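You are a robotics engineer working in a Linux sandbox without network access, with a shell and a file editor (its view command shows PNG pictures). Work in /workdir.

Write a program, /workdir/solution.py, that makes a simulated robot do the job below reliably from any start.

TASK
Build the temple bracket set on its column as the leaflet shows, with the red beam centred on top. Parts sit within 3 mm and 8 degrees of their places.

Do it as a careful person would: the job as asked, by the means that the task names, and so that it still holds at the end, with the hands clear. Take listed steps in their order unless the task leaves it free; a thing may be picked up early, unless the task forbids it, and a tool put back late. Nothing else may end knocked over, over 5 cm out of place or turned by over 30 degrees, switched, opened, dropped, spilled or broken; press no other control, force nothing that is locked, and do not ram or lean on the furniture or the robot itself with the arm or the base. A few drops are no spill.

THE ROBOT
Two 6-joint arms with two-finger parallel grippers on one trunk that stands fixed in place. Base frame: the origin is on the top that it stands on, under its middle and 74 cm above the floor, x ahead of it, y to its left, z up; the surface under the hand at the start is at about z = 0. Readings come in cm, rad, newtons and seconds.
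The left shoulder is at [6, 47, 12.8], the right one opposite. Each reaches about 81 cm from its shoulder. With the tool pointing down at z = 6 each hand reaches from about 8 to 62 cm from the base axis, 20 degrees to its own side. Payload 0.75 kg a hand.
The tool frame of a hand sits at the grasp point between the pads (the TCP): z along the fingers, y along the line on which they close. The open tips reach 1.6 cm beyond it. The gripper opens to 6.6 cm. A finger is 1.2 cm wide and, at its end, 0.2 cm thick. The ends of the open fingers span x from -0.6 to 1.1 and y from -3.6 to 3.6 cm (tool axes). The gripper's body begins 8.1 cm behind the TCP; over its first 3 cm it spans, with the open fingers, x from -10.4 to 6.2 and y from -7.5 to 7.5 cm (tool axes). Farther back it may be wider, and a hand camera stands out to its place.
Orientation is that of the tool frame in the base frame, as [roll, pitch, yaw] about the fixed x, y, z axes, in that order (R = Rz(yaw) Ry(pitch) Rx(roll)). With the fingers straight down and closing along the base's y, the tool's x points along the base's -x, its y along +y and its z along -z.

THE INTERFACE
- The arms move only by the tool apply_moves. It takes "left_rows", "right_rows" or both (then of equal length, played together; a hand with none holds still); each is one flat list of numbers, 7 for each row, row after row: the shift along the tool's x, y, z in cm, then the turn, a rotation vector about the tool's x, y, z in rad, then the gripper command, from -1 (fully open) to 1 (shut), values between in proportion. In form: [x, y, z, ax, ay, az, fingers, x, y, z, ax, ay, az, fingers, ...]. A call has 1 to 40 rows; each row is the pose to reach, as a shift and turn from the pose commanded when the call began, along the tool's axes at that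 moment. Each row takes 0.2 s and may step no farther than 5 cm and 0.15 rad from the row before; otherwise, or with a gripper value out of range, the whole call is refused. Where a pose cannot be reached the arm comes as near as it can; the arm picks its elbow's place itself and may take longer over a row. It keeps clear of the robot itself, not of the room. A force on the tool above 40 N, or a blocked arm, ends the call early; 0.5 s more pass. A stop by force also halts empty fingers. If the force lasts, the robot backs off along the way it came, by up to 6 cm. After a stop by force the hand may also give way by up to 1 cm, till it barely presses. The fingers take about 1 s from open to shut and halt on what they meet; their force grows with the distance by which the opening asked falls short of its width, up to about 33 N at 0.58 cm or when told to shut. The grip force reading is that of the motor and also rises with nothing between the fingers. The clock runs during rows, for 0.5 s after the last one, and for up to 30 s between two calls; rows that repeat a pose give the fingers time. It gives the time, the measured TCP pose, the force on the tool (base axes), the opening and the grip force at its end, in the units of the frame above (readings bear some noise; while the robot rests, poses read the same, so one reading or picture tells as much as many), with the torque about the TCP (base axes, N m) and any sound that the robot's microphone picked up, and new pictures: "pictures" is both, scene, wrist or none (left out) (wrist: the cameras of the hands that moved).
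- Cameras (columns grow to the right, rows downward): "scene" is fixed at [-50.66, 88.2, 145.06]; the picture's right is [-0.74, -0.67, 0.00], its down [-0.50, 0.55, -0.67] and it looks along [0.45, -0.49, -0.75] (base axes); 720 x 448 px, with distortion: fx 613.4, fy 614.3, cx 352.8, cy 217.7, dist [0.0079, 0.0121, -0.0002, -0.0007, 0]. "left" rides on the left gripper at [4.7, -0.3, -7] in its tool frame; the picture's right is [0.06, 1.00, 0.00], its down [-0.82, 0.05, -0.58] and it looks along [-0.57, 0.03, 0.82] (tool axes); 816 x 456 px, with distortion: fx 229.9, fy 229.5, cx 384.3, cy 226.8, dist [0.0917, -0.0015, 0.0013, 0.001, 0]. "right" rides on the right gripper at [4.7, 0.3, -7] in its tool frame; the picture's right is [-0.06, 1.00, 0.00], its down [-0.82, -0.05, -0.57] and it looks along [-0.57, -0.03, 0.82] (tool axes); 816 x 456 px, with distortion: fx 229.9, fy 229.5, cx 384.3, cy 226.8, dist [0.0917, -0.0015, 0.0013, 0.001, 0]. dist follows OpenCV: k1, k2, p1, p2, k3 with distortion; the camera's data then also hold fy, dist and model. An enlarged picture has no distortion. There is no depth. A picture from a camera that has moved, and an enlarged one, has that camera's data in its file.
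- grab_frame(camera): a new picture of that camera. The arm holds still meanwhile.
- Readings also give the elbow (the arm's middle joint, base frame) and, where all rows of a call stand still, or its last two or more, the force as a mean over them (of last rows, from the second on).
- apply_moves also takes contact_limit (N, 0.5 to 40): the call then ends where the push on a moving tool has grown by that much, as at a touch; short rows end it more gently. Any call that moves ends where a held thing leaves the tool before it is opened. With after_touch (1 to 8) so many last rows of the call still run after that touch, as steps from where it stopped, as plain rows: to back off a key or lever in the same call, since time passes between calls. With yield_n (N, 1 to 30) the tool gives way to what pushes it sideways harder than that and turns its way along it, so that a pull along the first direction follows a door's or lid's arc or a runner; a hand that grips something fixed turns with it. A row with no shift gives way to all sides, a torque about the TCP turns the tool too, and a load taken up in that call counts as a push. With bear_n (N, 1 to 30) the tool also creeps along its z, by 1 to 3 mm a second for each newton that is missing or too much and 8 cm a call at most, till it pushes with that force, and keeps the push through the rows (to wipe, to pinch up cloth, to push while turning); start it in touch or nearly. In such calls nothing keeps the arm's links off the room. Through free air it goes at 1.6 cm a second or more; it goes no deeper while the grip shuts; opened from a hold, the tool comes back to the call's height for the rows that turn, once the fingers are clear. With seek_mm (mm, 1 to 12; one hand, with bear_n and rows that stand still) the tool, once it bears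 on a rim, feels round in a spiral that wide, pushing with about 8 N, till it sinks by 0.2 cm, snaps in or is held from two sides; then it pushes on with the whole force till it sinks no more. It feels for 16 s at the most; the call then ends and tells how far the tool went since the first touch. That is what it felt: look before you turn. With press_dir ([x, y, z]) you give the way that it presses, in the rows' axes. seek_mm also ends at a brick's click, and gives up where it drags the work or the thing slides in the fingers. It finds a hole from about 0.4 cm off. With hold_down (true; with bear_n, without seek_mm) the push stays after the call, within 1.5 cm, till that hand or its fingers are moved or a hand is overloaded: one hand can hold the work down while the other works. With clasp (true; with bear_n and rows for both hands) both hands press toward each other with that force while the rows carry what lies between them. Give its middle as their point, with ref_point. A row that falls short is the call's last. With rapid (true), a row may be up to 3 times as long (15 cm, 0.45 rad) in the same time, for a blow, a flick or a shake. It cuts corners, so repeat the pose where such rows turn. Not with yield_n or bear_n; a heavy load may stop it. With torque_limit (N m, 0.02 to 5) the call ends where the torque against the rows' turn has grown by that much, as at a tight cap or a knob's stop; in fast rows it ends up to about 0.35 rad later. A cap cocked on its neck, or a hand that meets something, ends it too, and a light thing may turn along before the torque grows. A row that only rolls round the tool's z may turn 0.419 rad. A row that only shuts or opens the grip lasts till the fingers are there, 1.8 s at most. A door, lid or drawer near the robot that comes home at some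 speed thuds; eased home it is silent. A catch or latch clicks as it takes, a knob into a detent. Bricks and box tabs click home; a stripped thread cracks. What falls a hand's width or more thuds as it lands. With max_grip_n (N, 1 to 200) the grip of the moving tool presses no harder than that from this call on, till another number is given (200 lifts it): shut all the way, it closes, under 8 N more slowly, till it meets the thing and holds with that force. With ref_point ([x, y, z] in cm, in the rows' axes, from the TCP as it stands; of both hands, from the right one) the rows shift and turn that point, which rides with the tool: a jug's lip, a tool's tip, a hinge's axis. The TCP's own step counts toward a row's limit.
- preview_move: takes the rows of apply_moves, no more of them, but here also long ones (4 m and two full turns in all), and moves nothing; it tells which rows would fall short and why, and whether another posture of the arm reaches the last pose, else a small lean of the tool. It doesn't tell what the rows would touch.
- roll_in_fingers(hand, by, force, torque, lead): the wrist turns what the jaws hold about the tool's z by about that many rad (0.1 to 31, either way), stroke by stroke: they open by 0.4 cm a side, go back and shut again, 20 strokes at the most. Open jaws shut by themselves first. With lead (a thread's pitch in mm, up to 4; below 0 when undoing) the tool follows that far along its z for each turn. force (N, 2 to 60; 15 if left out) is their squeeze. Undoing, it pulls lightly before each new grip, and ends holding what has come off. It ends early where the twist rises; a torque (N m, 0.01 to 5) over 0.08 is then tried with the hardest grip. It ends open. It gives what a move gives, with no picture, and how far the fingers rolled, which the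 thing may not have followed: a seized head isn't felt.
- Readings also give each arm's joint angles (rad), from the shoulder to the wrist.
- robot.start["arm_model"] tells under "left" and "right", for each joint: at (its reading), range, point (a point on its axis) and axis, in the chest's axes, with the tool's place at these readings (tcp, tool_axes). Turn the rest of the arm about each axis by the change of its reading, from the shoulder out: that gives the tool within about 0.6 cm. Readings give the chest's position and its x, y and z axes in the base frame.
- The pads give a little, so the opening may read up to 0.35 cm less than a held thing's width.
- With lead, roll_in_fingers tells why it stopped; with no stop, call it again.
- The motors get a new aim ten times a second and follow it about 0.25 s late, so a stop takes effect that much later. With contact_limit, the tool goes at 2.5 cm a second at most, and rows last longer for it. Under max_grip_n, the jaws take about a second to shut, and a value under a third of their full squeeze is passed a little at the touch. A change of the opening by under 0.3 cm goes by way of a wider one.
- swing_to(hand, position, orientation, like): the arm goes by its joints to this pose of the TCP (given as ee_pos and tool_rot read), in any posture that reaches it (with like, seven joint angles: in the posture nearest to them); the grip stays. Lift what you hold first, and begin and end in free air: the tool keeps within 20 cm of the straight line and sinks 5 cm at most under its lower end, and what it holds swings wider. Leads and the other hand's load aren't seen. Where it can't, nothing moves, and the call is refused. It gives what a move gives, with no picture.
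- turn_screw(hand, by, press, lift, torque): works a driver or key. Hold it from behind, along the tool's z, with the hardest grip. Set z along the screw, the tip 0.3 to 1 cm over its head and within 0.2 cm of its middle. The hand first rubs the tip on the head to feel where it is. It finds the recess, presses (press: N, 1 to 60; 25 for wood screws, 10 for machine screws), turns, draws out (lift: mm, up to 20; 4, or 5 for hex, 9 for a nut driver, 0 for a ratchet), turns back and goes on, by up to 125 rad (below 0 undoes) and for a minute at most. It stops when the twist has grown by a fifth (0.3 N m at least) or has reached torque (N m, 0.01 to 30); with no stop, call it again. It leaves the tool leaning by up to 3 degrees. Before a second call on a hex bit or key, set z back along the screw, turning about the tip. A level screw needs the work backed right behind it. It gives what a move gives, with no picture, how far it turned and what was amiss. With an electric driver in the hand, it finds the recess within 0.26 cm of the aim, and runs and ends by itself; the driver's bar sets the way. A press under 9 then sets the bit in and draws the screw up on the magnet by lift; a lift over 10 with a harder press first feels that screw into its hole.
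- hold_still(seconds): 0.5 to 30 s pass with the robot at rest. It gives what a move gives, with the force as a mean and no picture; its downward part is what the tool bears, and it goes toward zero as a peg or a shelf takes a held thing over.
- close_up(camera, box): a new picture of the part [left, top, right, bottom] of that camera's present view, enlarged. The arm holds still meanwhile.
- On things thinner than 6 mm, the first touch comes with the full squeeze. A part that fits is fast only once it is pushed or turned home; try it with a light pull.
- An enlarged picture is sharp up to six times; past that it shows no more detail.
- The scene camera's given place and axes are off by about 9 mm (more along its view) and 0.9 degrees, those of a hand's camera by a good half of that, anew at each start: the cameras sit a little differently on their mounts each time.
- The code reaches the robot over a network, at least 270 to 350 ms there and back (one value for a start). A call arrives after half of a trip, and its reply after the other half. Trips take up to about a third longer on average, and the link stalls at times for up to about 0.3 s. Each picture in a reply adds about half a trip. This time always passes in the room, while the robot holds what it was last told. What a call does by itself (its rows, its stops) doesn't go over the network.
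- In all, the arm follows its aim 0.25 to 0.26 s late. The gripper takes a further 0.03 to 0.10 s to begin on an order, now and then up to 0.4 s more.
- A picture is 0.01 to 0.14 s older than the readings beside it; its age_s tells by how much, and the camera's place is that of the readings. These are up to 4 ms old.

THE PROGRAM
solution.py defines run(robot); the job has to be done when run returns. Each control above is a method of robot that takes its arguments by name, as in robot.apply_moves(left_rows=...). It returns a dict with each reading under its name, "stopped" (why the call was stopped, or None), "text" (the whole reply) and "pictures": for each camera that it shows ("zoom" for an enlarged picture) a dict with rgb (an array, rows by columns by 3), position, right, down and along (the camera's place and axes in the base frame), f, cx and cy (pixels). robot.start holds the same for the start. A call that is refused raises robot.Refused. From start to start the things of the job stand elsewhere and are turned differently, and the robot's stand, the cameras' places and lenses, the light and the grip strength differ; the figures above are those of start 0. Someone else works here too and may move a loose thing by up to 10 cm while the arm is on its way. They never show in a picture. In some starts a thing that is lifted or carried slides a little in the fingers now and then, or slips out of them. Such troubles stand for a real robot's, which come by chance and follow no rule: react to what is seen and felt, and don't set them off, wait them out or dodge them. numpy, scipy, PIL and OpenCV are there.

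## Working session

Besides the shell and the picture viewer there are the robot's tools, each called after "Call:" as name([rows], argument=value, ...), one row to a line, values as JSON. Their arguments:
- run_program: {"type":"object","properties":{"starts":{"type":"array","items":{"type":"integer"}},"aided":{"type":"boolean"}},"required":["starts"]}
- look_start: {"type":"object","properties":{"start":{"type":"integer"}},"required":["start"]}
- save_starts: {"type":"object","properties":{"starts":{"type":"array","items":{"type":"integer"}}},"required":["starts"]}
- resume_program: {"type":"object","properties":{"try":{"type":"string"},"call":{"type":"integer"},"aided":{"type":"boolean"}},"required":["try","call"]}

Start 0 reads:
t: 0.0
left_ee_pos: [28.82, 3.56, 26.58]
left_tool_rot: [3.13, -0.007, 3.14]
left_contact_force: [0.2, -0.7, 0.3]
left_moment: [0.05, 0.02, -0.02]
left_opening: 6.6
left_grasp_force: 0.0
left_joint angles: [1.087, 0.611, 0.0, 0.525, 0.002, 2.018, 1.086]
left_elbow: [16.31, 27.4, 33.91]
right_ee_pos: [40.07, -27.07, 22.74]
right_tool_rot: [-3.135, -0.009, -3.136]
right_contact_force: [-0.7, 0.6, 0.3]
right_moment: [-0.04, 0.02, 0.02]
right_opening: 6.6
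right_grasp_force: 0.0
right_joint angles: [0.529, 0.127, 0.0, 1.414, 0.0, 1.613, 0.524]
right_elbow: [14.41, -42.1, 41.79]
chest position: [-0.01, -0.01, 12.79]
chest axes: [[1.0, 0.0004, 0.0], [-0.0004, 1.0, 0.0], [0.0, 0.0, 1.0]]
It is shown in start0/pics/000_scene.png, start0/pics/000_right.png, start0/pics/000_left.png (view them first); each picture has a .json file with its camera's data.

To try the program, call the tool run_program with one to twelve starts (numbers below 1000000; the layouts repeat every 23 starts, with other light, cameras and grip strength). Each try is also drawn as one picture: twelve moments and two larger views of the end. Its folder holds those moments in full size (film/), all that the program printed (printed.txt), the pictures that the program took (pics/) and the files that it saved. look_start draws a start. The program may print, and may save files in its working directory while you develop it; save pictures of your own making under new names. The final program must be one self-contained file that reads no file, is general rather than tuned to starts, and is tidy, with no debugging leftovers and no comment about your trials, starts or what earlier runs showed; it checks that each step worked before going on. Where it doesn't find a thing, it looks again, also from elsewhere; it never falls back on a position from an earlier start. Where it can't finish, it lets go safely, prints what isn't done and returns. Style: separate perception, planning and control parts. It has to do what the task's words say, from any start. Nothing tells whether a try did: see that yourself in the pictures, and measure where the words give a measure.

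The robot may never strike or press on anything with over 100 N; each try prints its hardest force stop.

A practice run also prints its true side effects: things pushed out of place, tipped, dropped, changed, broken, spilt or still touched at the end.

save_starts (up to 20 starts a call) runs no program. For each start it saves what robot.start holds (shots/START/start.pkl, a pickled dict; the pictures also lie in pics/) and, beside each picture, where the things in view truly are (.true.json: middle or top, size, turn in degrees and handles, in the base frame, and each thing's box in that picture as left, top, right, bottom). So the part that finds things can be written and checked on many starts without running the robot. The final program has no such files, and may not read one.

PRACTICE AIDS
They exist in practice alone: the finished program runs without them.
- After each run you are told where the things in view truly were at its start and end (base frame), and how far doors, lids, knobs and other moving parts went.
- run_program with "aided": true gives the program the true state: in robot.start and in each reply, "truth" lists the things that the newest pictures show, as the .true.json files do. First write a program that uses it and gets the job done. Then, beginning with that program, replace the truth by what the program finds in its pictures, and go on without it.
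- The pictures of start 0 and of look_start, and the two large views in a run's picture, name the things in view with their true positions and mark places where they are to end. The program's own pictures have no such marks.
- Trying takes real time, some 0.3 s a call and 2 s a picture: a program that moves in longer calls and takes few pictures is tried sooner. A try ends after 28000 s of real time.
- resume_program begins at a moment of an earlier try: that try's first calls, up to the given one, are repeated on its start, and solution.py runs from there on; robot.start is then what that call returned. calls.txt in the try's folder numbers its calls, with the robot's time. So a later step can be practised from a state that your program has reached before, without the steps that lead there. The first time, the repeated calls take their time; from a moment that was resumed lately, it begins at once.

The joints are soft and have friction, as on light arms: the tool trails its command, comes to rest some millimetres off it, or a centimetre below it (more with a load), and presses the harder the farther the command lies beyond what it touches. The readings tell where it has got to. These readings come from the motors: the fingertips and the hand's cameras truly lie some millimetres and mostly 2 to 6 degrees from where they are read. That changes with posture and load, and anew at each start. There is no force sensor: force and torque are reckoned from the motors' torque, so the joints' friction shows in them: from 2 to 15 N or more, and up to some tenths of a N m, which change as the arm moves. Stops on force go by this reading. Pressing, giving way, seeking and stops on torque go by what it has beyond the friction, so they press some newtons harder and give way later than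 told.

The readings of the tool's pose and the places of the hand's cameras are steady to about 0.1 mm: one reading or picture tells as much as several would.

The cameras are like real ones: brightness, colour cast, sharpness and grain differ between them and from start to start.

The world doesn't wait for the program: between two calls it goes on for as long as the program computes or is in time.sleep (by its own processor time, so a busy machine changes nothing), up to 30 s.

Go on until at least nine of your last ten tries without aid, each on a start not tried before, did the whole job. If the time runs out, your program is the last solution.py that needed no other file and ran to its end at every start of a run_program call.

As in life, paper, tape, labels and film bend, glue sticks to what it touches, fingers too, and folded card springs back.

```bash
cd /workdir && ls -laR . | head -50 && cat start0/pics/*.json && nproc && free -g && python3 -c "import cv2, scipy, numpy; print(cv2.__version__, scipy.__version__, numpy.__version__)"
```

```text
.:
total 16
drwxr-xr-x  4 agent agent 4096 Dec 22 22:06 .
drwxr-xr-x 22 root  root  4096 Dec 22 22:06 ..
drwxr-xr-x  2 agent agent 4096 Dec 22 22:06 pics
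drwxr-xr-x  3 agent agent 4096 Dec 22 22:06 start0

./pics:
total 8
drwxr-xr-x 2 agent agent 4096 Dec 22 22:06 .
drwxr-xr-x 4 agent agent 4096 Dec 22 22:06 ..

./start0:
total 12
drwxr-xr-x 3 agent agent 4096 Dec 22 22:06 .
drwxr-xr-x 4 agent agent 4096 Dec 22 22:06 ..
drwxr-xr-x 2 agent agent 4096 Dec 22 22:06 pics

./start0/pics:
total 1508
drwxr-xr-x 2 agent agent   4096 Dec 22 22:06 .
drwxr-xr-x 3 agent agent   4096 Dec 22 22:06 ..
-rw-r--r-- 1 agent agent    271 Jan  1  1970 000_left.json
-rw-r--r-- 1 agent agent 479526 Jan  1  1970 000_left.png
-rw-r--r-- 1 agent agent    271 Jan  1  1970 000_right.json
-rw-r--r-- 1 agent agent 578774 Jan  1  1970 000_right.png
-rw-r--r-- 1 agent agent    275 Jan  1  1970 000_scene.json
-rw-r--r-- 1 agent agent 458440 Jan  1  1970 000_scene.png
{"position": [24.04, 3.22, 33.58], "right": [-0.0589, 0.9982, 0.0119], "down": [0.8202, 0.0416, 0.5707], "along": [0.5692, 0.0434, -0.8211], "f": 229.9, "cx": 384.3, "cy": 226.8, "fy": 229.5, "dist": [0.0917, -0.0015, 0.0013, 0.001, 0], "model": "radial", "age_s": 0.038}{"position": [35.37, -26.66, 29.74], "right": [0.0543, 0.9985, -0.007], "down": [0.822, -0.0407, 0.568], "along": [0.5668, -0.0366, -0.823], "f": 229.9, "cx": 384.3, "cy": 226.8, "fy": 229.5, "dist": [0.0917, -0.0015, 0.0013, 0.001, 0], "model": "radial", "age_s": 0.034}{"position": [-50.66, 88.2, 145.06], "right": [-0.738, -0.6747, 0.0], "down": [-0.5032, 0.5504, -0.6662], "along": [0.4495, -0.4917, -0.7458], "f": 613.4, "cx": 352.8, "cy": 217.7, "fy": 614.3, "dist": [0.0079, 0.0121, -0.0002, -0.0007, 0], "model": "radial", "age_s": 0.064}2
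               total        used        free      shared  buff/cache   available
Mem:               3           0           3           0           0           3
Swap:              0           0           0
4.12.0 1.16.1 2.3.5
```

View /workdir/start0/pics/000_scene.png

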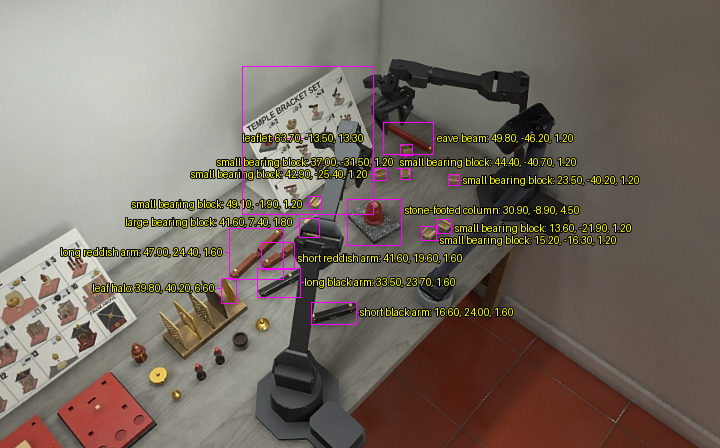

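View /workdir/start0/pics/000_right.png

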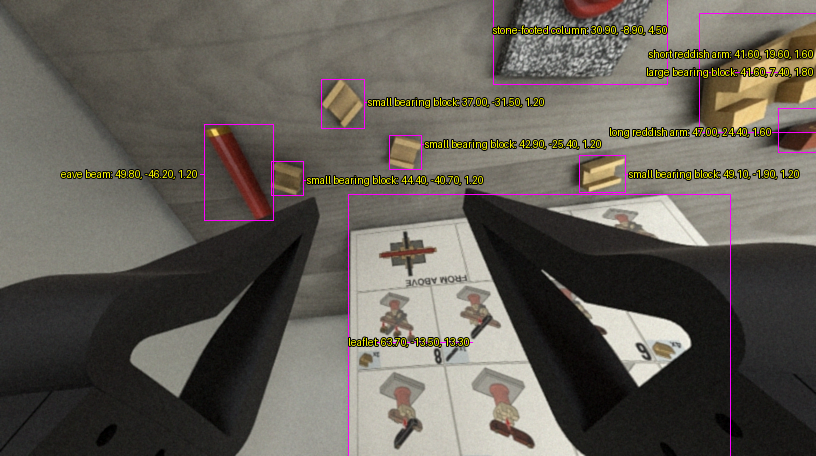

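View /workdir/start0/pics/000_left.png

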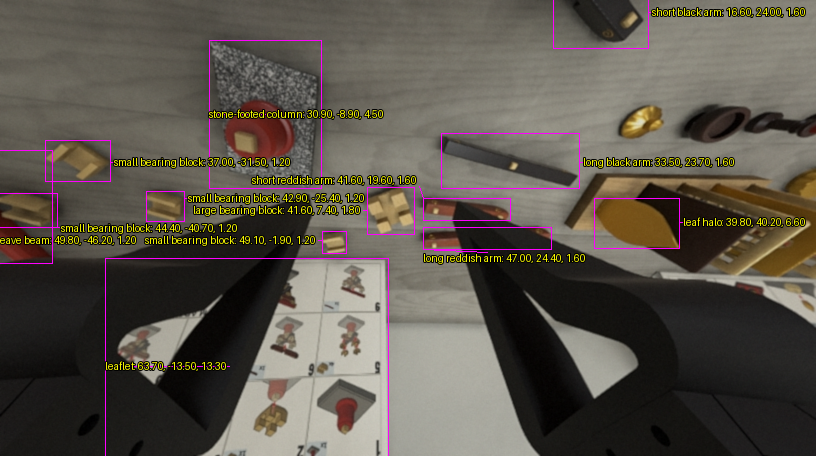

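Call:
save_starts(starts=[0,1,2,3,4,5,6,7,8,9,10,11])

```text
shots/0: start.pkl, pics/000_scene.true.json, pics/000_right.true.json, pics/000_left.true.json
shots/1: start.pkl, pics/000_scene.true.json, pics/000_right.true.json, pics/000_left.true.json
shots/2: start.pkl, pics/000_scene.true.json, pics/000_right.true.json, pics/000_left.true.json
shots/3: start.pkl, pics/000_scene.true.json, pics/000_right.true.json, pics/000_left.true.json
shots/4: start.pkl, pics/000_scene.true.json, pics/000_right.true.json, pics/000_left.true.json
shots/5: start.pkl, pics/000_scene.true.json, pics/000_right.true.json, pics/000_left.true.json
shots/6: start.pkl, pics/000_scene.true.json, pics/000_right.true.json, pics/000_left.true.json
shots/7: start.pkl, pics/000_scene.true.json, pics/000_right.true.json, pics/000_left.true.json
shots/8: start.pkl, pics/000_scene.true.json, pics/000_right.true.json, pics/000_left.true.json
shots/9: start.pkl, pics/000_scene.true.json, pics/000_right.true.json, pics/000_left.true.json
shots/10: start.pkl, pics/000_scene.true.json, pics/000_right.true.json, pics/000_left.true.json
shots/11: start.pkl, pics/000_scene.true.json, pics/000_right.true.json, pics/000_left.true.json
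```

Call:
save_starts(starts=[12,13,14,15,16,17,18,19,20,21,22])

```text
shots/12: start.pkl, pics/000_scene.true.json, pics/000_right.true.json, pics/000_left.true.json
shots/13: start.pkl, pics/000_scene.true.json, pics/000_right.true.json, pics/000_left.true.json
shots/14: start.pkl, pics/000_scene.true.json, pics/000_right.true.json, pics/000_left.true.json
shots/15: start.pkl, pics/000_scene.true.json, pics/000_right.true.json, pics/000_left.true.json
shots/16: start.pkl, pics/000_scene.true.json, pics/000_right.true.json, pics/000_left.true.json
shots/17: start.pkl, pics/000_scene.true.json, pics/000_right.true.json, pics/000_left.true.json
shots/18: start.pkl, pics/000_scene.true.json, pics/000_right.true.json, pics/000_left.true.json
shots/19: start.pkl, pics/000_scene.true.json, pics/000_right.true.json, pics/000_left.true.json
shots/20: start.pkl, pics/000_scene.true.json, pics/000_right.true.json, pics/000_left.true.json
shots/21: start.pkl, pics/000_scene.true.json, pics/000_right.true.json, pics/000_left.true.json
shots/22: start.pkl, pics/000_scene.true.json, pics/000_right.true.json, pics/000_left.true.json
```

```bash
cd /workdir && ls -R shots/0 && cat shots/0/pics/000_scene.true.json && python3 -c "
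import pickle
d=pickle.load(open('shots/0/start.pkl','rb'))
for k,v in d.items():
    if k=='pictures':
        for c,p in v.items():
            print(c,{a:(b if a!='rgb' else b.shape) for a,b in p.items()})
    else: print(k,repr(v))
"
```

```text
shots/0:
pics
start.pkl

shots/0/pics:
000_left.json
000_left.png
000_left.true.json
000_right.json
000_right.png
000_right.true.json
000_scene.json
000_scene.png
000_scene.true.json
{"time_s": 0.0, "things": [{"name": "stone-footed column", "centre": [30.9, -8.9, 4.5], "size": [14.0, 10.4, 9.0], "yaw": -11.0, "tilt": 0, "foot_top_z": [0.0, 9.0], "box": [347, 199, 401, 245]}, {"name": "large bearing block", "centre": [41.6, 7.4, 1.8], "size": [5.7, 5.7, 3.5], "yaw": -155.0, "tilt": 0, "foot_top_z": [0.0, 3.5], "box": [299, 218, 319, 237]}, {"name": "short reddish arm", "centre": [41.6, 19.6, 1.6], "size": [13.6, 1.8, 3.2], "yaw": -95.0, "tilt": 0, "foot_top_z": [0.0, 3.3], "box": [261, 242, 294, 269]}, {"name": "short black arm", "centre": [16.6, 24.0, 1.6], "size": [13.6, 1.8, 3.2], "yaw": 62.0, "tilt": 0, "foot_top_z": [0.0, 3.3], "box": [311, 302, 356, 324]}, {"name": "long reddish arm", "centre": [47.0, 24.4, 1.6], "size": [21.2, 1.8, 3.2], "yaw": 96.0, "tilt": 0, "foot_top_z": [0.0, 3.3], "box": [229, 228, 283, 279]}, {"name": "long black arm", "centre": [33.5, 23.7, 1.6], "size": [20.0, 1.8, 3.2], "yaw": -102.0, "tilt": 0, "foot_top_z": [0.0, 3.3], "box": [257, 268, 300, 297]}, {"name": "small bearing block", "centre": [49.1, -1.9, 1.2], "size": [3.1, 3.1, 2.3], "yaw": -76.0, "tilt": 0, "foot_top_z": [0.0, 2.3], "box": [309, 196, 321, 209]}, {"name": "small bearing block", "centre": [44.4, -40.7, 1.2], "size": [3.1, 3.1, 2.3], "yaw": -117.0, "tilt": 0, "foot_top_z": [0.0, 2.3], "box": [400, 144, 412, 155]}, {"name": "small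 bearing block", "centre": [23.5, -40.2, 1.2], "size": [3.1, 3.1, 2.3], "yaw": 33.0, "tilt": 0, "foot_top_z": [0.0, 2.3], "box": [448, 174, 459, 185]}, {"name": "small bearing block", "centre": [37.0, -31.5, 1.2], "size": [3.1, 3.1, 2.3], "yaw": -53.0, "tilt": 0, "foot_top_z": [0.0, 2.3], "box": [400, 168, 410, 179]}, {"name": "small bearing block", "centre": [13.6, -21.9, 1.2], "size": [3.1, 3.1, 2.3], "yaw": -175.0, "tilt": 0, "foot_top_z": [0.0, 2.3], "box": [437, 219, 451, 233]}, {"name": "small bearing block", "centre": [15.2, -16.3, 1.2], "size": [3.1, 3.1, 2.3], "yaw": -87.0, "tilt": 0, "foot_top_z": [0.0, 2.3], "box": [421, 226, 436, 240]}, {"name": "small bearing block", "centre": [42.9, -25.4, 1.2], "size": [3.1, 3.1, 2.3], "yaw": -112.0, "tilt": 0, "foot_top_z": [0.0, 2.3], "box": [374, 168, 386, 180]}, {"name": "eave beam", "centre": [49.8, -46.2, 1.2], "size": [24.0, 1.8, 2.4], "yaw": 2.0, "tilt": 0, "foot_top_z": [0.0, 2.4], "box": [383, 122, 433, 154]}, {"name": "leaflet", "centre": [63.7, -13.5, 13.3], "size": [42.0, 19.3, 26.5], "yaw": -89.0, "tilt": 0, "foot_top_z": [0.0, 26.5], "box": [242, 66, 373, 214]}, {"name": "leaf halo", "centre": [39.8, 40.2, 6.6], "size": [5.5, 0.7, 11.2], "yaw": 0.0, "tilt": 0, "foot_top_z": [1.0, 12.2], "box": [221, 278, 236, 303]}]}stopped None
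text 't: 0.0\nleft_ee_pos: [28.82, 3.56, 26.58]\nleft_tool_rot: [3.13, -0.007, 3.14]\nleft_contact_force: [0.2, -0.7, 0.3]\nleft_moment: [0.05, 0.02, -0.02]\nleft_opening: 6.6\nleft_grasp_force: 0.0\nleft_joint angles: [1.087, 0.611, 0.0, 0.525, 0.002, 2.018, 1.086]\nleft_elbow: [16.31, 27.4, 33.91]\nright_ee_pos: [40.07, -27.07, 22.74]\nright_tool_rot: [-3.135, -0.009, -3.136]\nright_contact_force: [-0.7, 0.6, 0.3]\nright_moment: [-0.04, 0.02, 0.02]\nright_opening: 6.6\nright_grasp_force: 0.0\nright_joint angles: [0.529, 0.127, 0.0, 1.414, 0.0, 1.613, 0.524]\nright_elbow: [14.41, -42.1, 41.79]\nchest position: [-0.01, -0.01, 12.79]\nchest axes: [[1.0, 0.0004, 0.0], [-0.0004, 1.0, 0.0], [0.0, 0.0, 1.0]]'
t 0.0
left_ee_pos [28.82, 3.56, 26.58]
left_tool_rot [3.13, -0.007, 3.14]
left_contact_force [0.2, -0.7, 0.3]
left_moment [0.05, 0.02, -0.02]
left_opening 6.6
left_grasp_force 0.0
left_joint angles [1.087, 0.611, 0.0, 0.525, 0.002, 2.018, 1.086]
left_elbow [16.31, 27.4, 33.91]
right_ee_pos [40.07, -27.07, 22.74]
right_tool_rot [-3.135, -0.009, -3.136]
right_contact_force [-0.7, 0.6, 0.3]
right_moment [-0.04, 0.02, 0.02]
right_opening 6.6
right_grasp_force 0.0
right_joint angles [0.529, 0.127, 0.0, 1.414, 0.0, 1.613, 0.524]
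right_elbow [14.41, -42.1, 41.79]
chest position [-0.01, -0.01, 12.79]
chest axes [[1.0, 0.0004, 0.0], [-0.0004, 1.0, 0.0], [0.0, 0.0, 1.0]]
scene {'position': array([-50.66,  88.2 , 145.06]), 'right': array([-0.738 , -0.6747,  0.    ]), 'down': array([-0.5032,  0.5504, -0.6662]), 'along': array([ 0.4495, -0.4917, -0.7458]), 'f': 613.4, 'cx': 352.8, 'cy': 217.7, 'fy': 614.3, 'dist': array([ 0.0079,  0.0121, -0.0002, -0.0007,  0.    ]), 'model': 'radial', 'age_s': 0.064, 'rgb': (448, 720, 3)}
right {'position': array([ 35.37, -26.66,  29.74]), 'right': array([ 0.0543,  0.9985, -0.007 ]), 'down': array([ 0.822 , -0.0407,  0.568 ]), 'along': array([ 0.5668, -0.0366, -0.823 ]), 'f': 229.9, 'cx': 384.3, 'cy': 226.8, 'fy': 229.5, 'dist': array([ 0.0917, -0.0015,  0.0013,  0.001 ,  0.    ]), 'model': 'radial', 'age_s': 0.034, 'rgb': (456, 816, 3)}
left {'position': array([24.04,  3.22, 33.58]), 'right': array([-0.0589,  0.9982,  0.0119]), 'down': array([0.8202, 0.0416, 0.5707]), 'along': array([ 0.5692,  0.0434, -0.8211]), 'f': 229.9, 'cx': 384.3, 'cy': 226.8, 'fy': 229.5, 'dist': array([ 0.0917, -0.0015,  0.0013,  0.001 ,  0.    ]), 'model': 'radial', 'age_s': 0.038, 'rgb': (456, 816, 3)}
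arm_model {'left': {'at': [1.08717, 0.61174, 0.0, 0.52552, 0.00087, 2.01778, 1.08507], 'range': [[-3.05433, 3.05433], [-1.81514, 1.22173], [0.0, 0.0], [0.03491, 3.10669], [-3.05433, 3.05433], [-1.8326, 2.19911], [-3.05433, 3.05433]], 'point': [[6.0, 47.0, -4.8], [6.0, 47.0, 0.0], [6.0, 47.0, 0.0], [16.28, 27.43, 21.14], [24.72, 11.37, 29.55], [28.94, 3.33, 33.75], [28.87, 3.45, 23.27]], 'axis': [[0.0, 0.0, -1.0], [0.8853, 0.465, 0.0], [0.0, 0.0, 0.0], [0.8853, 0.465, 0.0], [-0.422, 0.8034, -0.4201], [0.8855, 0.4647, -0.0008], [0.007, -0.0115, 0.9999]], 'slides': [False, False, False, False, False, False, False], 'tcp': [28.81, 3.56, 13.78], 'tool_axes': [[-1.0, 0.0017, 0.0062], [0.0017, 0.9999, 0.0114], [-0.0062, 0.0115, -0.9999]]}, 'right': {'at': [0.52953, 0.12671, 0.0, 1.41441, -0.0007, 1.61251, 0.5236], 'range': [[-3.05433, 3.05433], [-1.81514, 1.22173], [0.0, 0.0], [0.03491, 3.10669], [-3.05433, 3.05433], [-1.8326, 2.19911], [-3.05433, 3.05433]], 'point': [[6.0, -47.0, -4.8], [6.0, -47.0, 0.0], [6.0, -47.0, 0.0], [14.37, -42.1, 29.01], [31.62, -32.0, 29.6], [40.25, -26.95, 29.9], [40.14, -27.02, 19.43]], 'axis': [[0.0, 0.0, 1.0], [-0.5052, 0.863, 0.0], [0.0, 0.0, 0.0], [-0.5052, 0.863, 0.0], [0.8626, 0.505, 0.0297], [-0.5052, 0.863, -0.0007], [-0.01, -0.0067, -0.9999]], 'slides': [False, False, False, False, False, False, False], 'tcp': [40.06, -27.08, 9.93], 'tool_axes': [[-0.9999, -0.0051, 0.0092], [-0.0051, 1.0, -0.0066], [-0.0092, -0.0067, -0.9999]]}}
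```

```bash
cd /workdir && python3 -c "
import json,pickle
for s in range(23):
    d=pickle.load(open(f'shots/{s}/start.pkl','rb'))
    T={}
    print('---',s, d['left_ee_pos'],d['right_ee_pos'],d['pictures']['scene']['position'],d['pictures']['scene']['f'],d['pictures']['left']['f'],d['pictures']['left']['rgb'].shape,d['pictures']['scene']['rgb'].shape, d['arm_model']['left']['point'][1],d['chest position'])
    t=json.load(open(f'shots/{s}/pics/000_scene.true.json'))['things']
    for x in t:
        print('   ',x['name'],x['centre'],x['size'],x['yaw'],x['tilt'])
" > all_truth.txt; head -130 all_truth.txt; grep -- '---' all_truth.txt
```

```text
--- 0 [28.82, 3.56, 26.58] [40.07, -27.07, 22.74] [-50.66  88.2  145.06] 613.4 229.9 (456, 816, 3) (448, 720, 3) [6.0, 47.0, 0.0] [-0.01, -0.01, 12.79]
    stone-footed column [30.9, -8.9, 4.5] [14.0, 10.4, 9.0] -11.0 0
    large bearing block [41.6, 7.4, 1.8] [5.7, 5.7, 3.5] -155.0 0
    short reddish arm [41.6, 19.6, 1.6] [13.6, 1.8, 3.2] -95.0 0
    short black arm [16.6, 24.0, 1.6] [13.6, 1.8, 3.2] 62.0 0
    long reddish arm [47.0, 24.4, 1.6] [21.2, 1.8, 3.2] 96.0 0
    long black arm [33.5, 23.7, 1.6] [20.0, 1.8, 3.2] -102.0 0
    small bearing block [49.1, -1.9, 1.2] [3.1, 3.1, 2.3] -76.0 0
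    small bearing block [44.4, -40.7, 1.2] [3.1, 3.1, 2.3] -117.0 0
    small bearing block [23.5, -40.2, 1.2] [3.1, 3.1, 2.3] 33.0 0
    small bearing block [37.0, -31.5, 1.2] [3.1, 3.1, 2.3] -53.0 0
    small bearing block [13.6, -21.9, 1.2] [3.1, 3.1, 2.3] -175.0 0
    small bearing block [15.2, -16.3, 1.2] [3.1, 3.1, 2.3] -87.0 0
    small bearing block [42.9, -25.4, 1.2] [3.1, 3.1, 2.3] -112.0 0
    eave beam [49.8, -46.2, 1.2] [24.0, 1.8, 2.4] 2.0 0
    leaflet [63.7, -13.5, 13.3] [42.0, 19.3, 26.5] -89.0 0
    leaf halo [39.8, 40.2, 6.6] [5.5, 0.7, 11.2] 0.0 0
--- 1 [29.02, -0.11, 22.36] [30.38, -33.06, 27.09] [-32.03 109.92 104.57] 613.4 229.9 (456, 816, 3) (448, 720, 3) [6.0, 47.0, 0.0] [0.01, -0.01, 12.8]
    stone-footed column [34.7, -11.5, 4.5] [14.0, 10.4, 9.0] -91.0 0
    large bearing block [22.4, 10.1, 1.8] [5.7, 5.7, 3.5] -72.0 0
    short reddish arm [16.1, -11.3, 1.6] [13.6, 1.8, 3.2] 65.0 0
    short black arm [30.3, 16.8, 1.6] [13.6, 1.8, 3.2] 0.0 0
    long reddish arm [41.5, 10.9, 1.6] [21.2, 1.8, 3.2] -89.0 0
    long black arm [46.2, 9.2, 1.6] [20.0, 1.8, 3.2] -90.0 0
    small bearing block [47.1, -17.0, 1.2] [3.1, 3.1, 2.3] -89.0 0
    small bearing block [52.1, -40.0, 1.2] [3.1, 3.1, 2.3] -17.0 0
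    small bearing block [37.1, -23.1, 1.2] [3.1, 3.1, 2.3] 145.0 0
    small bearing block [22.0, -32.6, 1.2] [3.1, 3.1, 2.3] 146.0 0
    small bearing block [20.9, -40.4, 1.2] [3.1, 3.1, 2.3] 111.0 0
    small bearing block [27.9, -41.6, 1.2] [3.1, 3.1, 2.3] -53.0 0
    small bearing block [26.2, -55.3, 1.2] [3.1, 3.1, 2.3] 118.0 0
    eave beam [41.4, -43.4, 1.2] [24.0, 1.8, 2.4] 105.0 0
    leaflet [62.7, -2.8, 13.3] [42.0, 19.3, 26.5] -93.0 0
    censer lid [28.3, 34.0, 1.5] [3.8, 3.8, 2.9] -90.0 0
--- 2 [39.67, 46.98, 26.65] [30.55, -40.08, 27.02] [-30.65  57.5   78.44] 542.1 229.9 (456, 816, 3) (448, 720, 3) [6.0, 47.0, 0.0] [0.02, 0.01, 12.8]
    stone-footed column [38.2, -31.9, 4.5] [14.0, 10.4, 9.0] 92.0 0
    large bearing block [25.0, -21.3, 1.8] [5.7, 5.7, 3.5] -164.0 0
    short reddish arm [14.0, -10.3, 1.6] [13.6, 1.8, 3.2] -110.0 0
    short black arm [31.1, 7.8, 1.6] [13.6, 1.8, 3.2] -139.0 0
    long reddish arm [51.1, 6.3, 1.6] [21.2, 1.8, 3.2] 67.0 0
    long black arm [49.0, -26.9, 1.6] [20.0, 1.8, 3.2] 75.0 0
    small bearing block [38.1, -20.0, 1.2] [3.1, 3.1, 2.3] 23.0 0
    small bearing block [46.2, -49.7, 1.2] [3.1, 3.1, 2.3] -174.0 0
    small bearing block [44.4, -61.0, 1.2] [3.1, 3.1, 2.3] -113.0 0
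    small bearing block [16.6, -33.1, 1.2] [3.1, 3.1, 2.3] 167.0 0
    small bearing block [40.1, -50.9, 1.2] [3.1, 3.1, 2.3] 154.0 0
    small bearing block [30.9, -73.2, 1.2] [3.1, 3.1, 2.3] 83.0 0
    small bearing block [25.6, -34.4, 1.2] [3.1, 3.1, 2.3] 160.0 0
    eave beam [27.1, -59.6, 1.2] [24.0, 1.8, 2.4] 18.0 0
    lattice panel [39.8, 38.0, 6.5] [7.9, 0.5, 11.8] 0.0 1
    arch panel [39.8, 33.6, 6.5] [7.9, 0.5, 11.8] 0.0 2
--- 3 [39.56, 47.04, 20.43] [35.66, -43.32, 31.52] [-18.42  41.64  98.6 ] 536.1 229.9 (456, 816, 3) (448, 720, 3) [6.0, 47.0, 0.0] [0.0, -0.0, 12.78]
    stone-footed column [37.1, -4.9, 4.5] [14.0, 10.4, 9.0] -86.0 0
    large bearing block [23.6, -7.8, 1.8] [5.7, 5.7, 3.5] -108.0 0
    short reddish arm [15.9, 20.3, 1.6] [13.6, 1.8, 3.2] -40.0 0
    short black arm [17.0, 0.7, 1.6] [13.6, 1.8, 3.2] -164.0 0
    long reddish arm [37.0, 24.1, 1.6] [21.2, 1.8, 3.2] 103.0 0
    long black arm [48.1, -2.1, 1.6] [20.0, 1.8, 3.2] -99.0 0
    small bearing block [34.1, -29.3, 1.2] [3.1, 3.1, 2.3] -25.0 0
    small bearing block [41.6, -15.9, 1.2] [3.1, 3.1, 2.3] -8.0 0
    small bearing block [34.2, -23.6, 1.2] [3.1, 3.1, 2.3] 174.0 0
    small bearing block [21.3, -45.5, 1.2] [3.1, 3.1, 2.3] -70.0 0
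    small bearing block [21.5, -20.4, 1.2] [3.1, 3.1, 2.3] 118.0 0
    small bearing block [31.3, -15.9, 1.2] [3.1, 3.1, 2.3] -93.0 0
    small bearing block [42.4, -47.9, 1.2] [3.1, 3.1, 2.3] -99.0 0
    eave beam [48.5, -32.7, 1.2] [24.0, 1.8, 2.4] -92.0 0
    lattice panel [39.8, 49.2, 6.5] [7.9, 0.5, 11.8] 0.0 1
    plain panel [39.8, 44.8, 6.5] [7.9, 0.5, 11.8] 0.0 1
--- 4 [28.93, -0.17, 22.4] [30.79, -38.33, 31.08] [ 6.32 32.59 93.71] 444.1 229.9 (456, 816, 3) (448, 720, 3) [6.0, 47.0, 0.0] [0.01, -0.0, 12.77]
    stone-footed column [40.2, -15.6, 4.5] [14.0, 10.4, 9.0] -106.0 0
    large bearing block [32.4, 2.8, 1.8] [5.7, 5.7, 3.5] -106.0 0
    short reddish arm [62.5, 9.9, 1.6] [13.6, 1.8, 3.2] -48.0 0
    short black arm [27.6, 20.9, 1.6] [13.6, 1.8, 3.2] 146.0 0
    long reddish arm [47.2, 5.1, 1.6] [21.2, 1.8, 3.2] -83.0 0
    long black arm [25.4, -6.7, 1.6] [20.0, 1.8, 3.2] -94.0 0
    small bearing block [46.0, -27.4, 1.2] [3.1, 3.1, 2.3] 173.0 0
    small bearing block [40.3, -34.4, 1.2] [3.1, 3.1, 2.3] -36.0 0
    small bearing block [27.8, -35.9, 1.2] [3.1, 3.1, 2.3] 139.0 0
    small bearing block [26.5, -44.3, 1.2] [3.1, 3.1, 2.3] 146.0 0
    small bearing block [38.5, -27.8, 1.2] [3.1, 3.1, 2.3] -33.0 0
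    small bearing block [19.9, -38.3, 1.2] [3.1, 3.1, 2.3] 140.0 0
    small bearing block [14.3, -59.5, 1.2] [3.1, 3.1, 2.3] 55.0 0
    eave beam [39.9, -51.5, 1.2] [24.0, 1.8, 2.4] -76.0 0
    censer lid [28.3, 29.0, 1.5] [3.8, 3.8, 2.9] -90.0 0
    leaf halo [39.8, 30.2, 6.6] [5.5, 0.7, 11.2] 0.0 0
--- 5 [39.51, 47.03, 20.41] [35.03, -48.46, 32.79] [-15.93  40.3   96.66] 472.8 229.9 (456, 816, 3) (448, 720, 3) [6.0, 47.0, 0.0] [0.01, -0.01, 12.8]
    stone-footed column [35.3, -10.7, 4.5] [14.0, 10.4, 9.0] -102.0 0
    large bearing block [21.5, -16.5, 1.8] [5.7, 5.7, 3.5] 21.0 0
    short reddish arm [13.5, 19.8, 1.6] [13.6, 1.8, 3.2] 145.0 0
    short black arm [26.1, 7.9, 1.6] [13.6, 1.8, 3.2] 50.0 0
    long reddish arm [34.7, 22.5, 1.6] [21.2, 1.8, 3.2] -90.0 0
    long black arm [42.1, 17.0, 1.6] [20.0, 1.8, 3.2] -107.0 0
    small bearing block [13.5, -12.1, 1.2] [3.1, 3.1, 2.3] 29.0 0
    small bearing block [20.3, -8.7, 1.2] [3.1, 3.1, 2.3] -89.0 0
    small bearing block [38.2, -22.0, 1.2] [3.1, 3.1, 2.3] -90.0 0
    small bearing block [30.4, -40.8, 1.2] [3.1, 3.1, 2.3] 15.0 0
    small bearing block [38.3, -37.9, 1.2] [3.1, 3.1, 2.3] 123.0 0
    small bearing block [24.8, -43.2, 1.2] [3.1, 3.1, 2.3] 58.0 0
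    small bearing block [49.8, -36.4, 1.2] [3.1, 3.1, 2.3] -162.0 0
    eave beam [47.3, -11.9, 1.2] [24.0, 1.8, 2.4] 98.0 0
    lattice panel [39.8, 49.2, 6.5] [7.9, 0.5, 11.8] 0.0 1
    plain panel [39.8, 44.8, 6.5] [7.9, 0.5, 11.8] 0.0 1
--- 6 [39.67, 47.04, 26.58] [33.27, -25.43, 27.12] [-23.38  46.42  93.09] 613.4 229.9 (456, 816, 3) (448, 720, 3) [6.0, 47.0, 0.0] [-0.0, 0.01, 12.79]
    stone-footed column [40.1, -18.7, 4.5] [14.0, 10.4, 9.0] 20.0 0
    large bearing block [23.7, -0.3, 1.8] [5.7, 5.7, 3.5] -101.0 0
    short reddish arm [17.6, 17.3, 1.6] [13.6, 1.8, 3.2] -92.0 0
    short black arm [28.4, 14.7, 1.6] [13.6, 1.8, 3.2] -102.0 0
    long reddish arm [38.8, 23.5, 1.6] [21.2, 1.8, 3.2] 87.0 0
    long black arm [44.9, 13.6, 1.6] [20.0, 1.8, 3.2] -84.0 0
    small bearing block [38.1, 7.3, 1.2] [3.1, 3.1, 2.3] -42.0 0
    small bearing block [35.8, -0.8, 1.2] [3.1, 3.1, 2.3] -73.0 0
    small bearing block [30.0, -7.7, 1.2] [3.1, 3.1, 2.3] -142.0 0
    small bearing block [22.2, -10.6, 1.2] [3.1, 3.1, 2.3] 82.0 0
    small bearing block [37.5, -40.8, 1.2] [3.1, 3.1, 2.3] 137.0 0
    small bearing block [27.7, -47.8, 1.2] [3.1, 3.1, 2.3] -117.0 0
    small bearing block [19.4, -40.1, 1.2] [3.1, 3.1, 2.3] 48.0 0
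    eave beam [46.6, -43.4, 1.2] [24.0, 1.8, 2.4] -82.0 0
    plain panel [39.8, 44.8, 6.5] [7.9, 0.5, 11.8] 0.0 1
    lattice panel [39.8, 49.2, 6.5] [7.9, 0.5, 11.8] 0.0 1
--- 7 [39.68, 47.05, 25.74] [32.19, -38.82, 26.21] [-9.74 55.27 89.99] 596.5 229.9 (456, 816, 3) (448, 720, 3) [6.0, 47.0, 0.0] [-0.0, 0.02, 12.81]
    stone-footed column [42.7, -20.9, 4.5] [14.0, 10.4, 9.0] -177.0 0
    large bearing block [40.7, 7.0, 1.8] [5.7, 5.7, 3.5] 117.0 0
    short reddish arm [20.9, 4.7, 1.6] [13.6, 1.8, 3.2] 100.0 0
    short black arm [44.9, 24.1, 1.6] [13.6, 1.8, 3.2] -63.0 0
    long reddish arm [30.2, -2.7, 1.6] [21.2, 1.8, 3.2] 76.0 0
    long black arm [12.9, 6.2, 1.6] [20.0, 1.8, 3.2] 75.0 0
    small bearing block [37.8, -1.7, 1.2] [3.1, 3.1, 2.3] 134.0 0
    small bearing block [20.3, -30.0, 1.2] [3.1, 3.1, 2.3] -10.0 0
    small bearing block [31.2, -50.6, 1.2] [3.1, 3.1, 2.3] -5.0 0
    small bearing block [38.0, -48.9, 1.2] [3.1, 3.1, 2.3] 131.0 0
--- 0 [28.82, 3.56, 26.58] [40.07, -27.07, 22.74] [-50.66  88.2  145.06] 613.4 229.9 (456, 816, 3) (448, 720, 3) [6.0, 47.0, 0.0] [-0.01, -0.01, 12.79]
--- 1 [29.02, -0.11, 22.36] [30.38, -33.06, 27.09] [-32.03 109.92 104.57] 613.4 229.9 (456, 816, 3) (448, 720, 3) [6.0, 47.0, 0.0] [0.01, -0.01, 12.8]
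--- 2 [39.67, 46.98, 26.65] [30.55, -40.08, 27.02] [-30.65  57.5   78.44] 542.1 229.9 (456, 816, 3) (448, 720, 3) [6.0, 47.0, 0.0] [0.02, 0.01, 12.8]
--- 3 [39.56, 47.04, 20.43] [35.66, -43.32, 31.52] [-18.42  41.64  98.6 ] 536.1 229.9 (456, 816, 3) (448, 720, 3) [6.0, 47.0, 0.0] [0.0, -0.0, 12.78]
--- 4 [28.93, -0.17, 22.4] [30.79, -38.33, 31.08] [ 6.32 32.59 93.71] 444.1 229.9 (456, 816, 3) (448, 720, 3) [6.0, 47.0, 0.0] [0.01, -0.0, 12.77]
--- 5 [39.51, 47.03, 20.41] [35.03, -48.46, 32.79] [-15.93  40.3   96.66] 472.8 229.9 (456, 816, 3) (448, 720, 3) [6.0, 47.0, 0.0] [0.01, -0.01, 12.8]
--- 6 [39.67, 47.04, 26.58] [33.27, -25.43, 27.12] [-23.38  46.42  93.09] 613.4 229.9 (456, 816, 3) (448, 720, 3) [6.0, 47.0, 0.0] [-0.0, 0.01, 12.79]
--- 7 [39.68, 47.05, 25.74] [32.19, -38.82, 26.21] [-9.74 55.27 89.99] 596.5 229.9 (456, 816, 3) (448, 720, 3) [6.0, 47.0, 0.0] [-0.0, 0.02, 12.81]
--- 8 [35.22, 4.21, 22.48] [34.21, -28.56, 27.59] [-61.99  71.58 136.05] 613.4 229.9 (456, 816, 3) (448, 720, 3) [6.0, 47.0, 0.0] [0.01, 0.01, 12.79]
--- 9 [34.85, 6.44, 22.56] [30.15, -18.69, 29.08] [-24.33  85.15 149.21] 613.4 229.9 (456, 816, 3) (448, 720, 3) [6.0, 47.0, 0.0] [-0.0, 0.02, 12.81]
--- 10 [39.61, 47.05, 20.48] [29.03, -30.11, 33.55] [-30.55  62.76 126.88] 613.4 229.9 (456, 816, 3) (448, 720, 3) [6.0, 47.0, 0.0] [0.01, 0.01, 12.78]
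--- 11 [39.67, 46.99, 26.73] [30.43, -35.21, 27.2] [-7.27 45.29 95.09] 465.1 229.9 (456, 816, 3) (448, 720, 3) [6.0, 47.0, 0.0] [-0.01, -0.0, 12.79]
--- 12 [39.54, 46.97, 20.43] [26.28, -32.62, 35.35] [-27.87 128.54 125.73] 613.4 229.9 (456, 816, 3) (448, 720, 3) [6.0, 47.0, 0.0] [0.01, 0.0, 12.8]
--- 13 [39.59, 47.07, 20.45] [26.97, -32.04, 33.47] [-20.22  43.13 104.45] 521.5 229.9 (456, 816, 3) (448, 720, 3) [6.0, 47.0, 0.0] [0.0, -0.02, 12.8]
--- 14 [39.66, 46.99, 27.76] [38.6, -44.52, 28.19] [-41.83  67.08 110.19] 613.4 229.9 (456, 816, 3) (448, 720, 3) [6.0, 47.0, 0.0] [-0.01, -0.01, 12.8]
--- 15 [35.27, 3.56, 22.49] [27.75, -21.96, 31.53] [-46.72  78.7  150.47] 613.4 229.9 (456, 816, 3) (448, 720, 3) [6.0, 47.0, 0.0] [0.01, 0.02, 12.8]
--- 16 [39.66, 47.04, 25.71] [33.28, -42.93, 26.16] [-28.51  69.89 119.58] 613.4 229.9 (456, 816, 3) (448, 720, 3) [6.0, 47.0, 0.0] [0.0, 0.01, 12.79]
--- 17 [39.52, 47.06, 20.47] [29.44, -29.69, 33.14] [-7.19 56.42 97.38] 613.4 229.9 (456, 816, 3) (448, 720, 3) [6.0, 47.0, 0.0] [0.01, -0.0, 12.78]
--- 18 [39.57, 46.99, 20.41] [35.19, -39.78, 31.29] [-13.17  45.71 102.6 ] 613.4 229.9 (456, 816, 3) (448, 720, 3) [6.0, 47.0, 0.0] [0.01, -0.0, 12.79]
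--- 19 [39.6, 47.1, 20.43] [28.46, -30.67, 32.43] [ 7.89 53.09 99.26] 432.1 229.9 (456, 816, 3) (448, 720, 3) [6.0, 47.0, 0.0] [0.01, 0.02, 12.78]
--- 20 [39.56, 47.02, 20.49] [28.99, -30.21, 34.32] [-11.38  60.22  92.7 ] 613.4 229.9 (456, 816, 3) (448, 720, 3) [6.0, 47.0, 0.0] [-0.0, 0.01, 12.8]
--- 21 [39.58, 47.02, 24.93] [31.2, -33.01, 25.42] [-26.84  63.18 117.11] 613.4 229.9 (456, 816, 3) (448, 720, 3) [6.0, 47.0, 0.0] [-0.01, 0.0, 12.81]
--- 22 [39.57, 46.99, 20.47] [30.63, -28.58, 32.9] [-19.62  82.01 109.6 ] 613.4 229.9 (456, 816, 3) (448, 720, 3) [6.0, 47.0, 0.0] [0.0, -0.03, 12.82]
```

```bash
cd /workdir && mkdir -p v && python3 -c "
import cv2,numpy as np
for k in range(0,24,6):
    ims=[cv2.imread(f'shots/{s%23}/pics/000_scene.png') for s in range(k,k+6)]
    ims=[cv2.resize(i,(720,448)) for i in ims]
    cv2.imwrite(f'v/scenes{k}.png',np.vstack([np.hstack(ims[i:i+2]) for i in (0,2,4)]))
"
```

```text
(no output)
```

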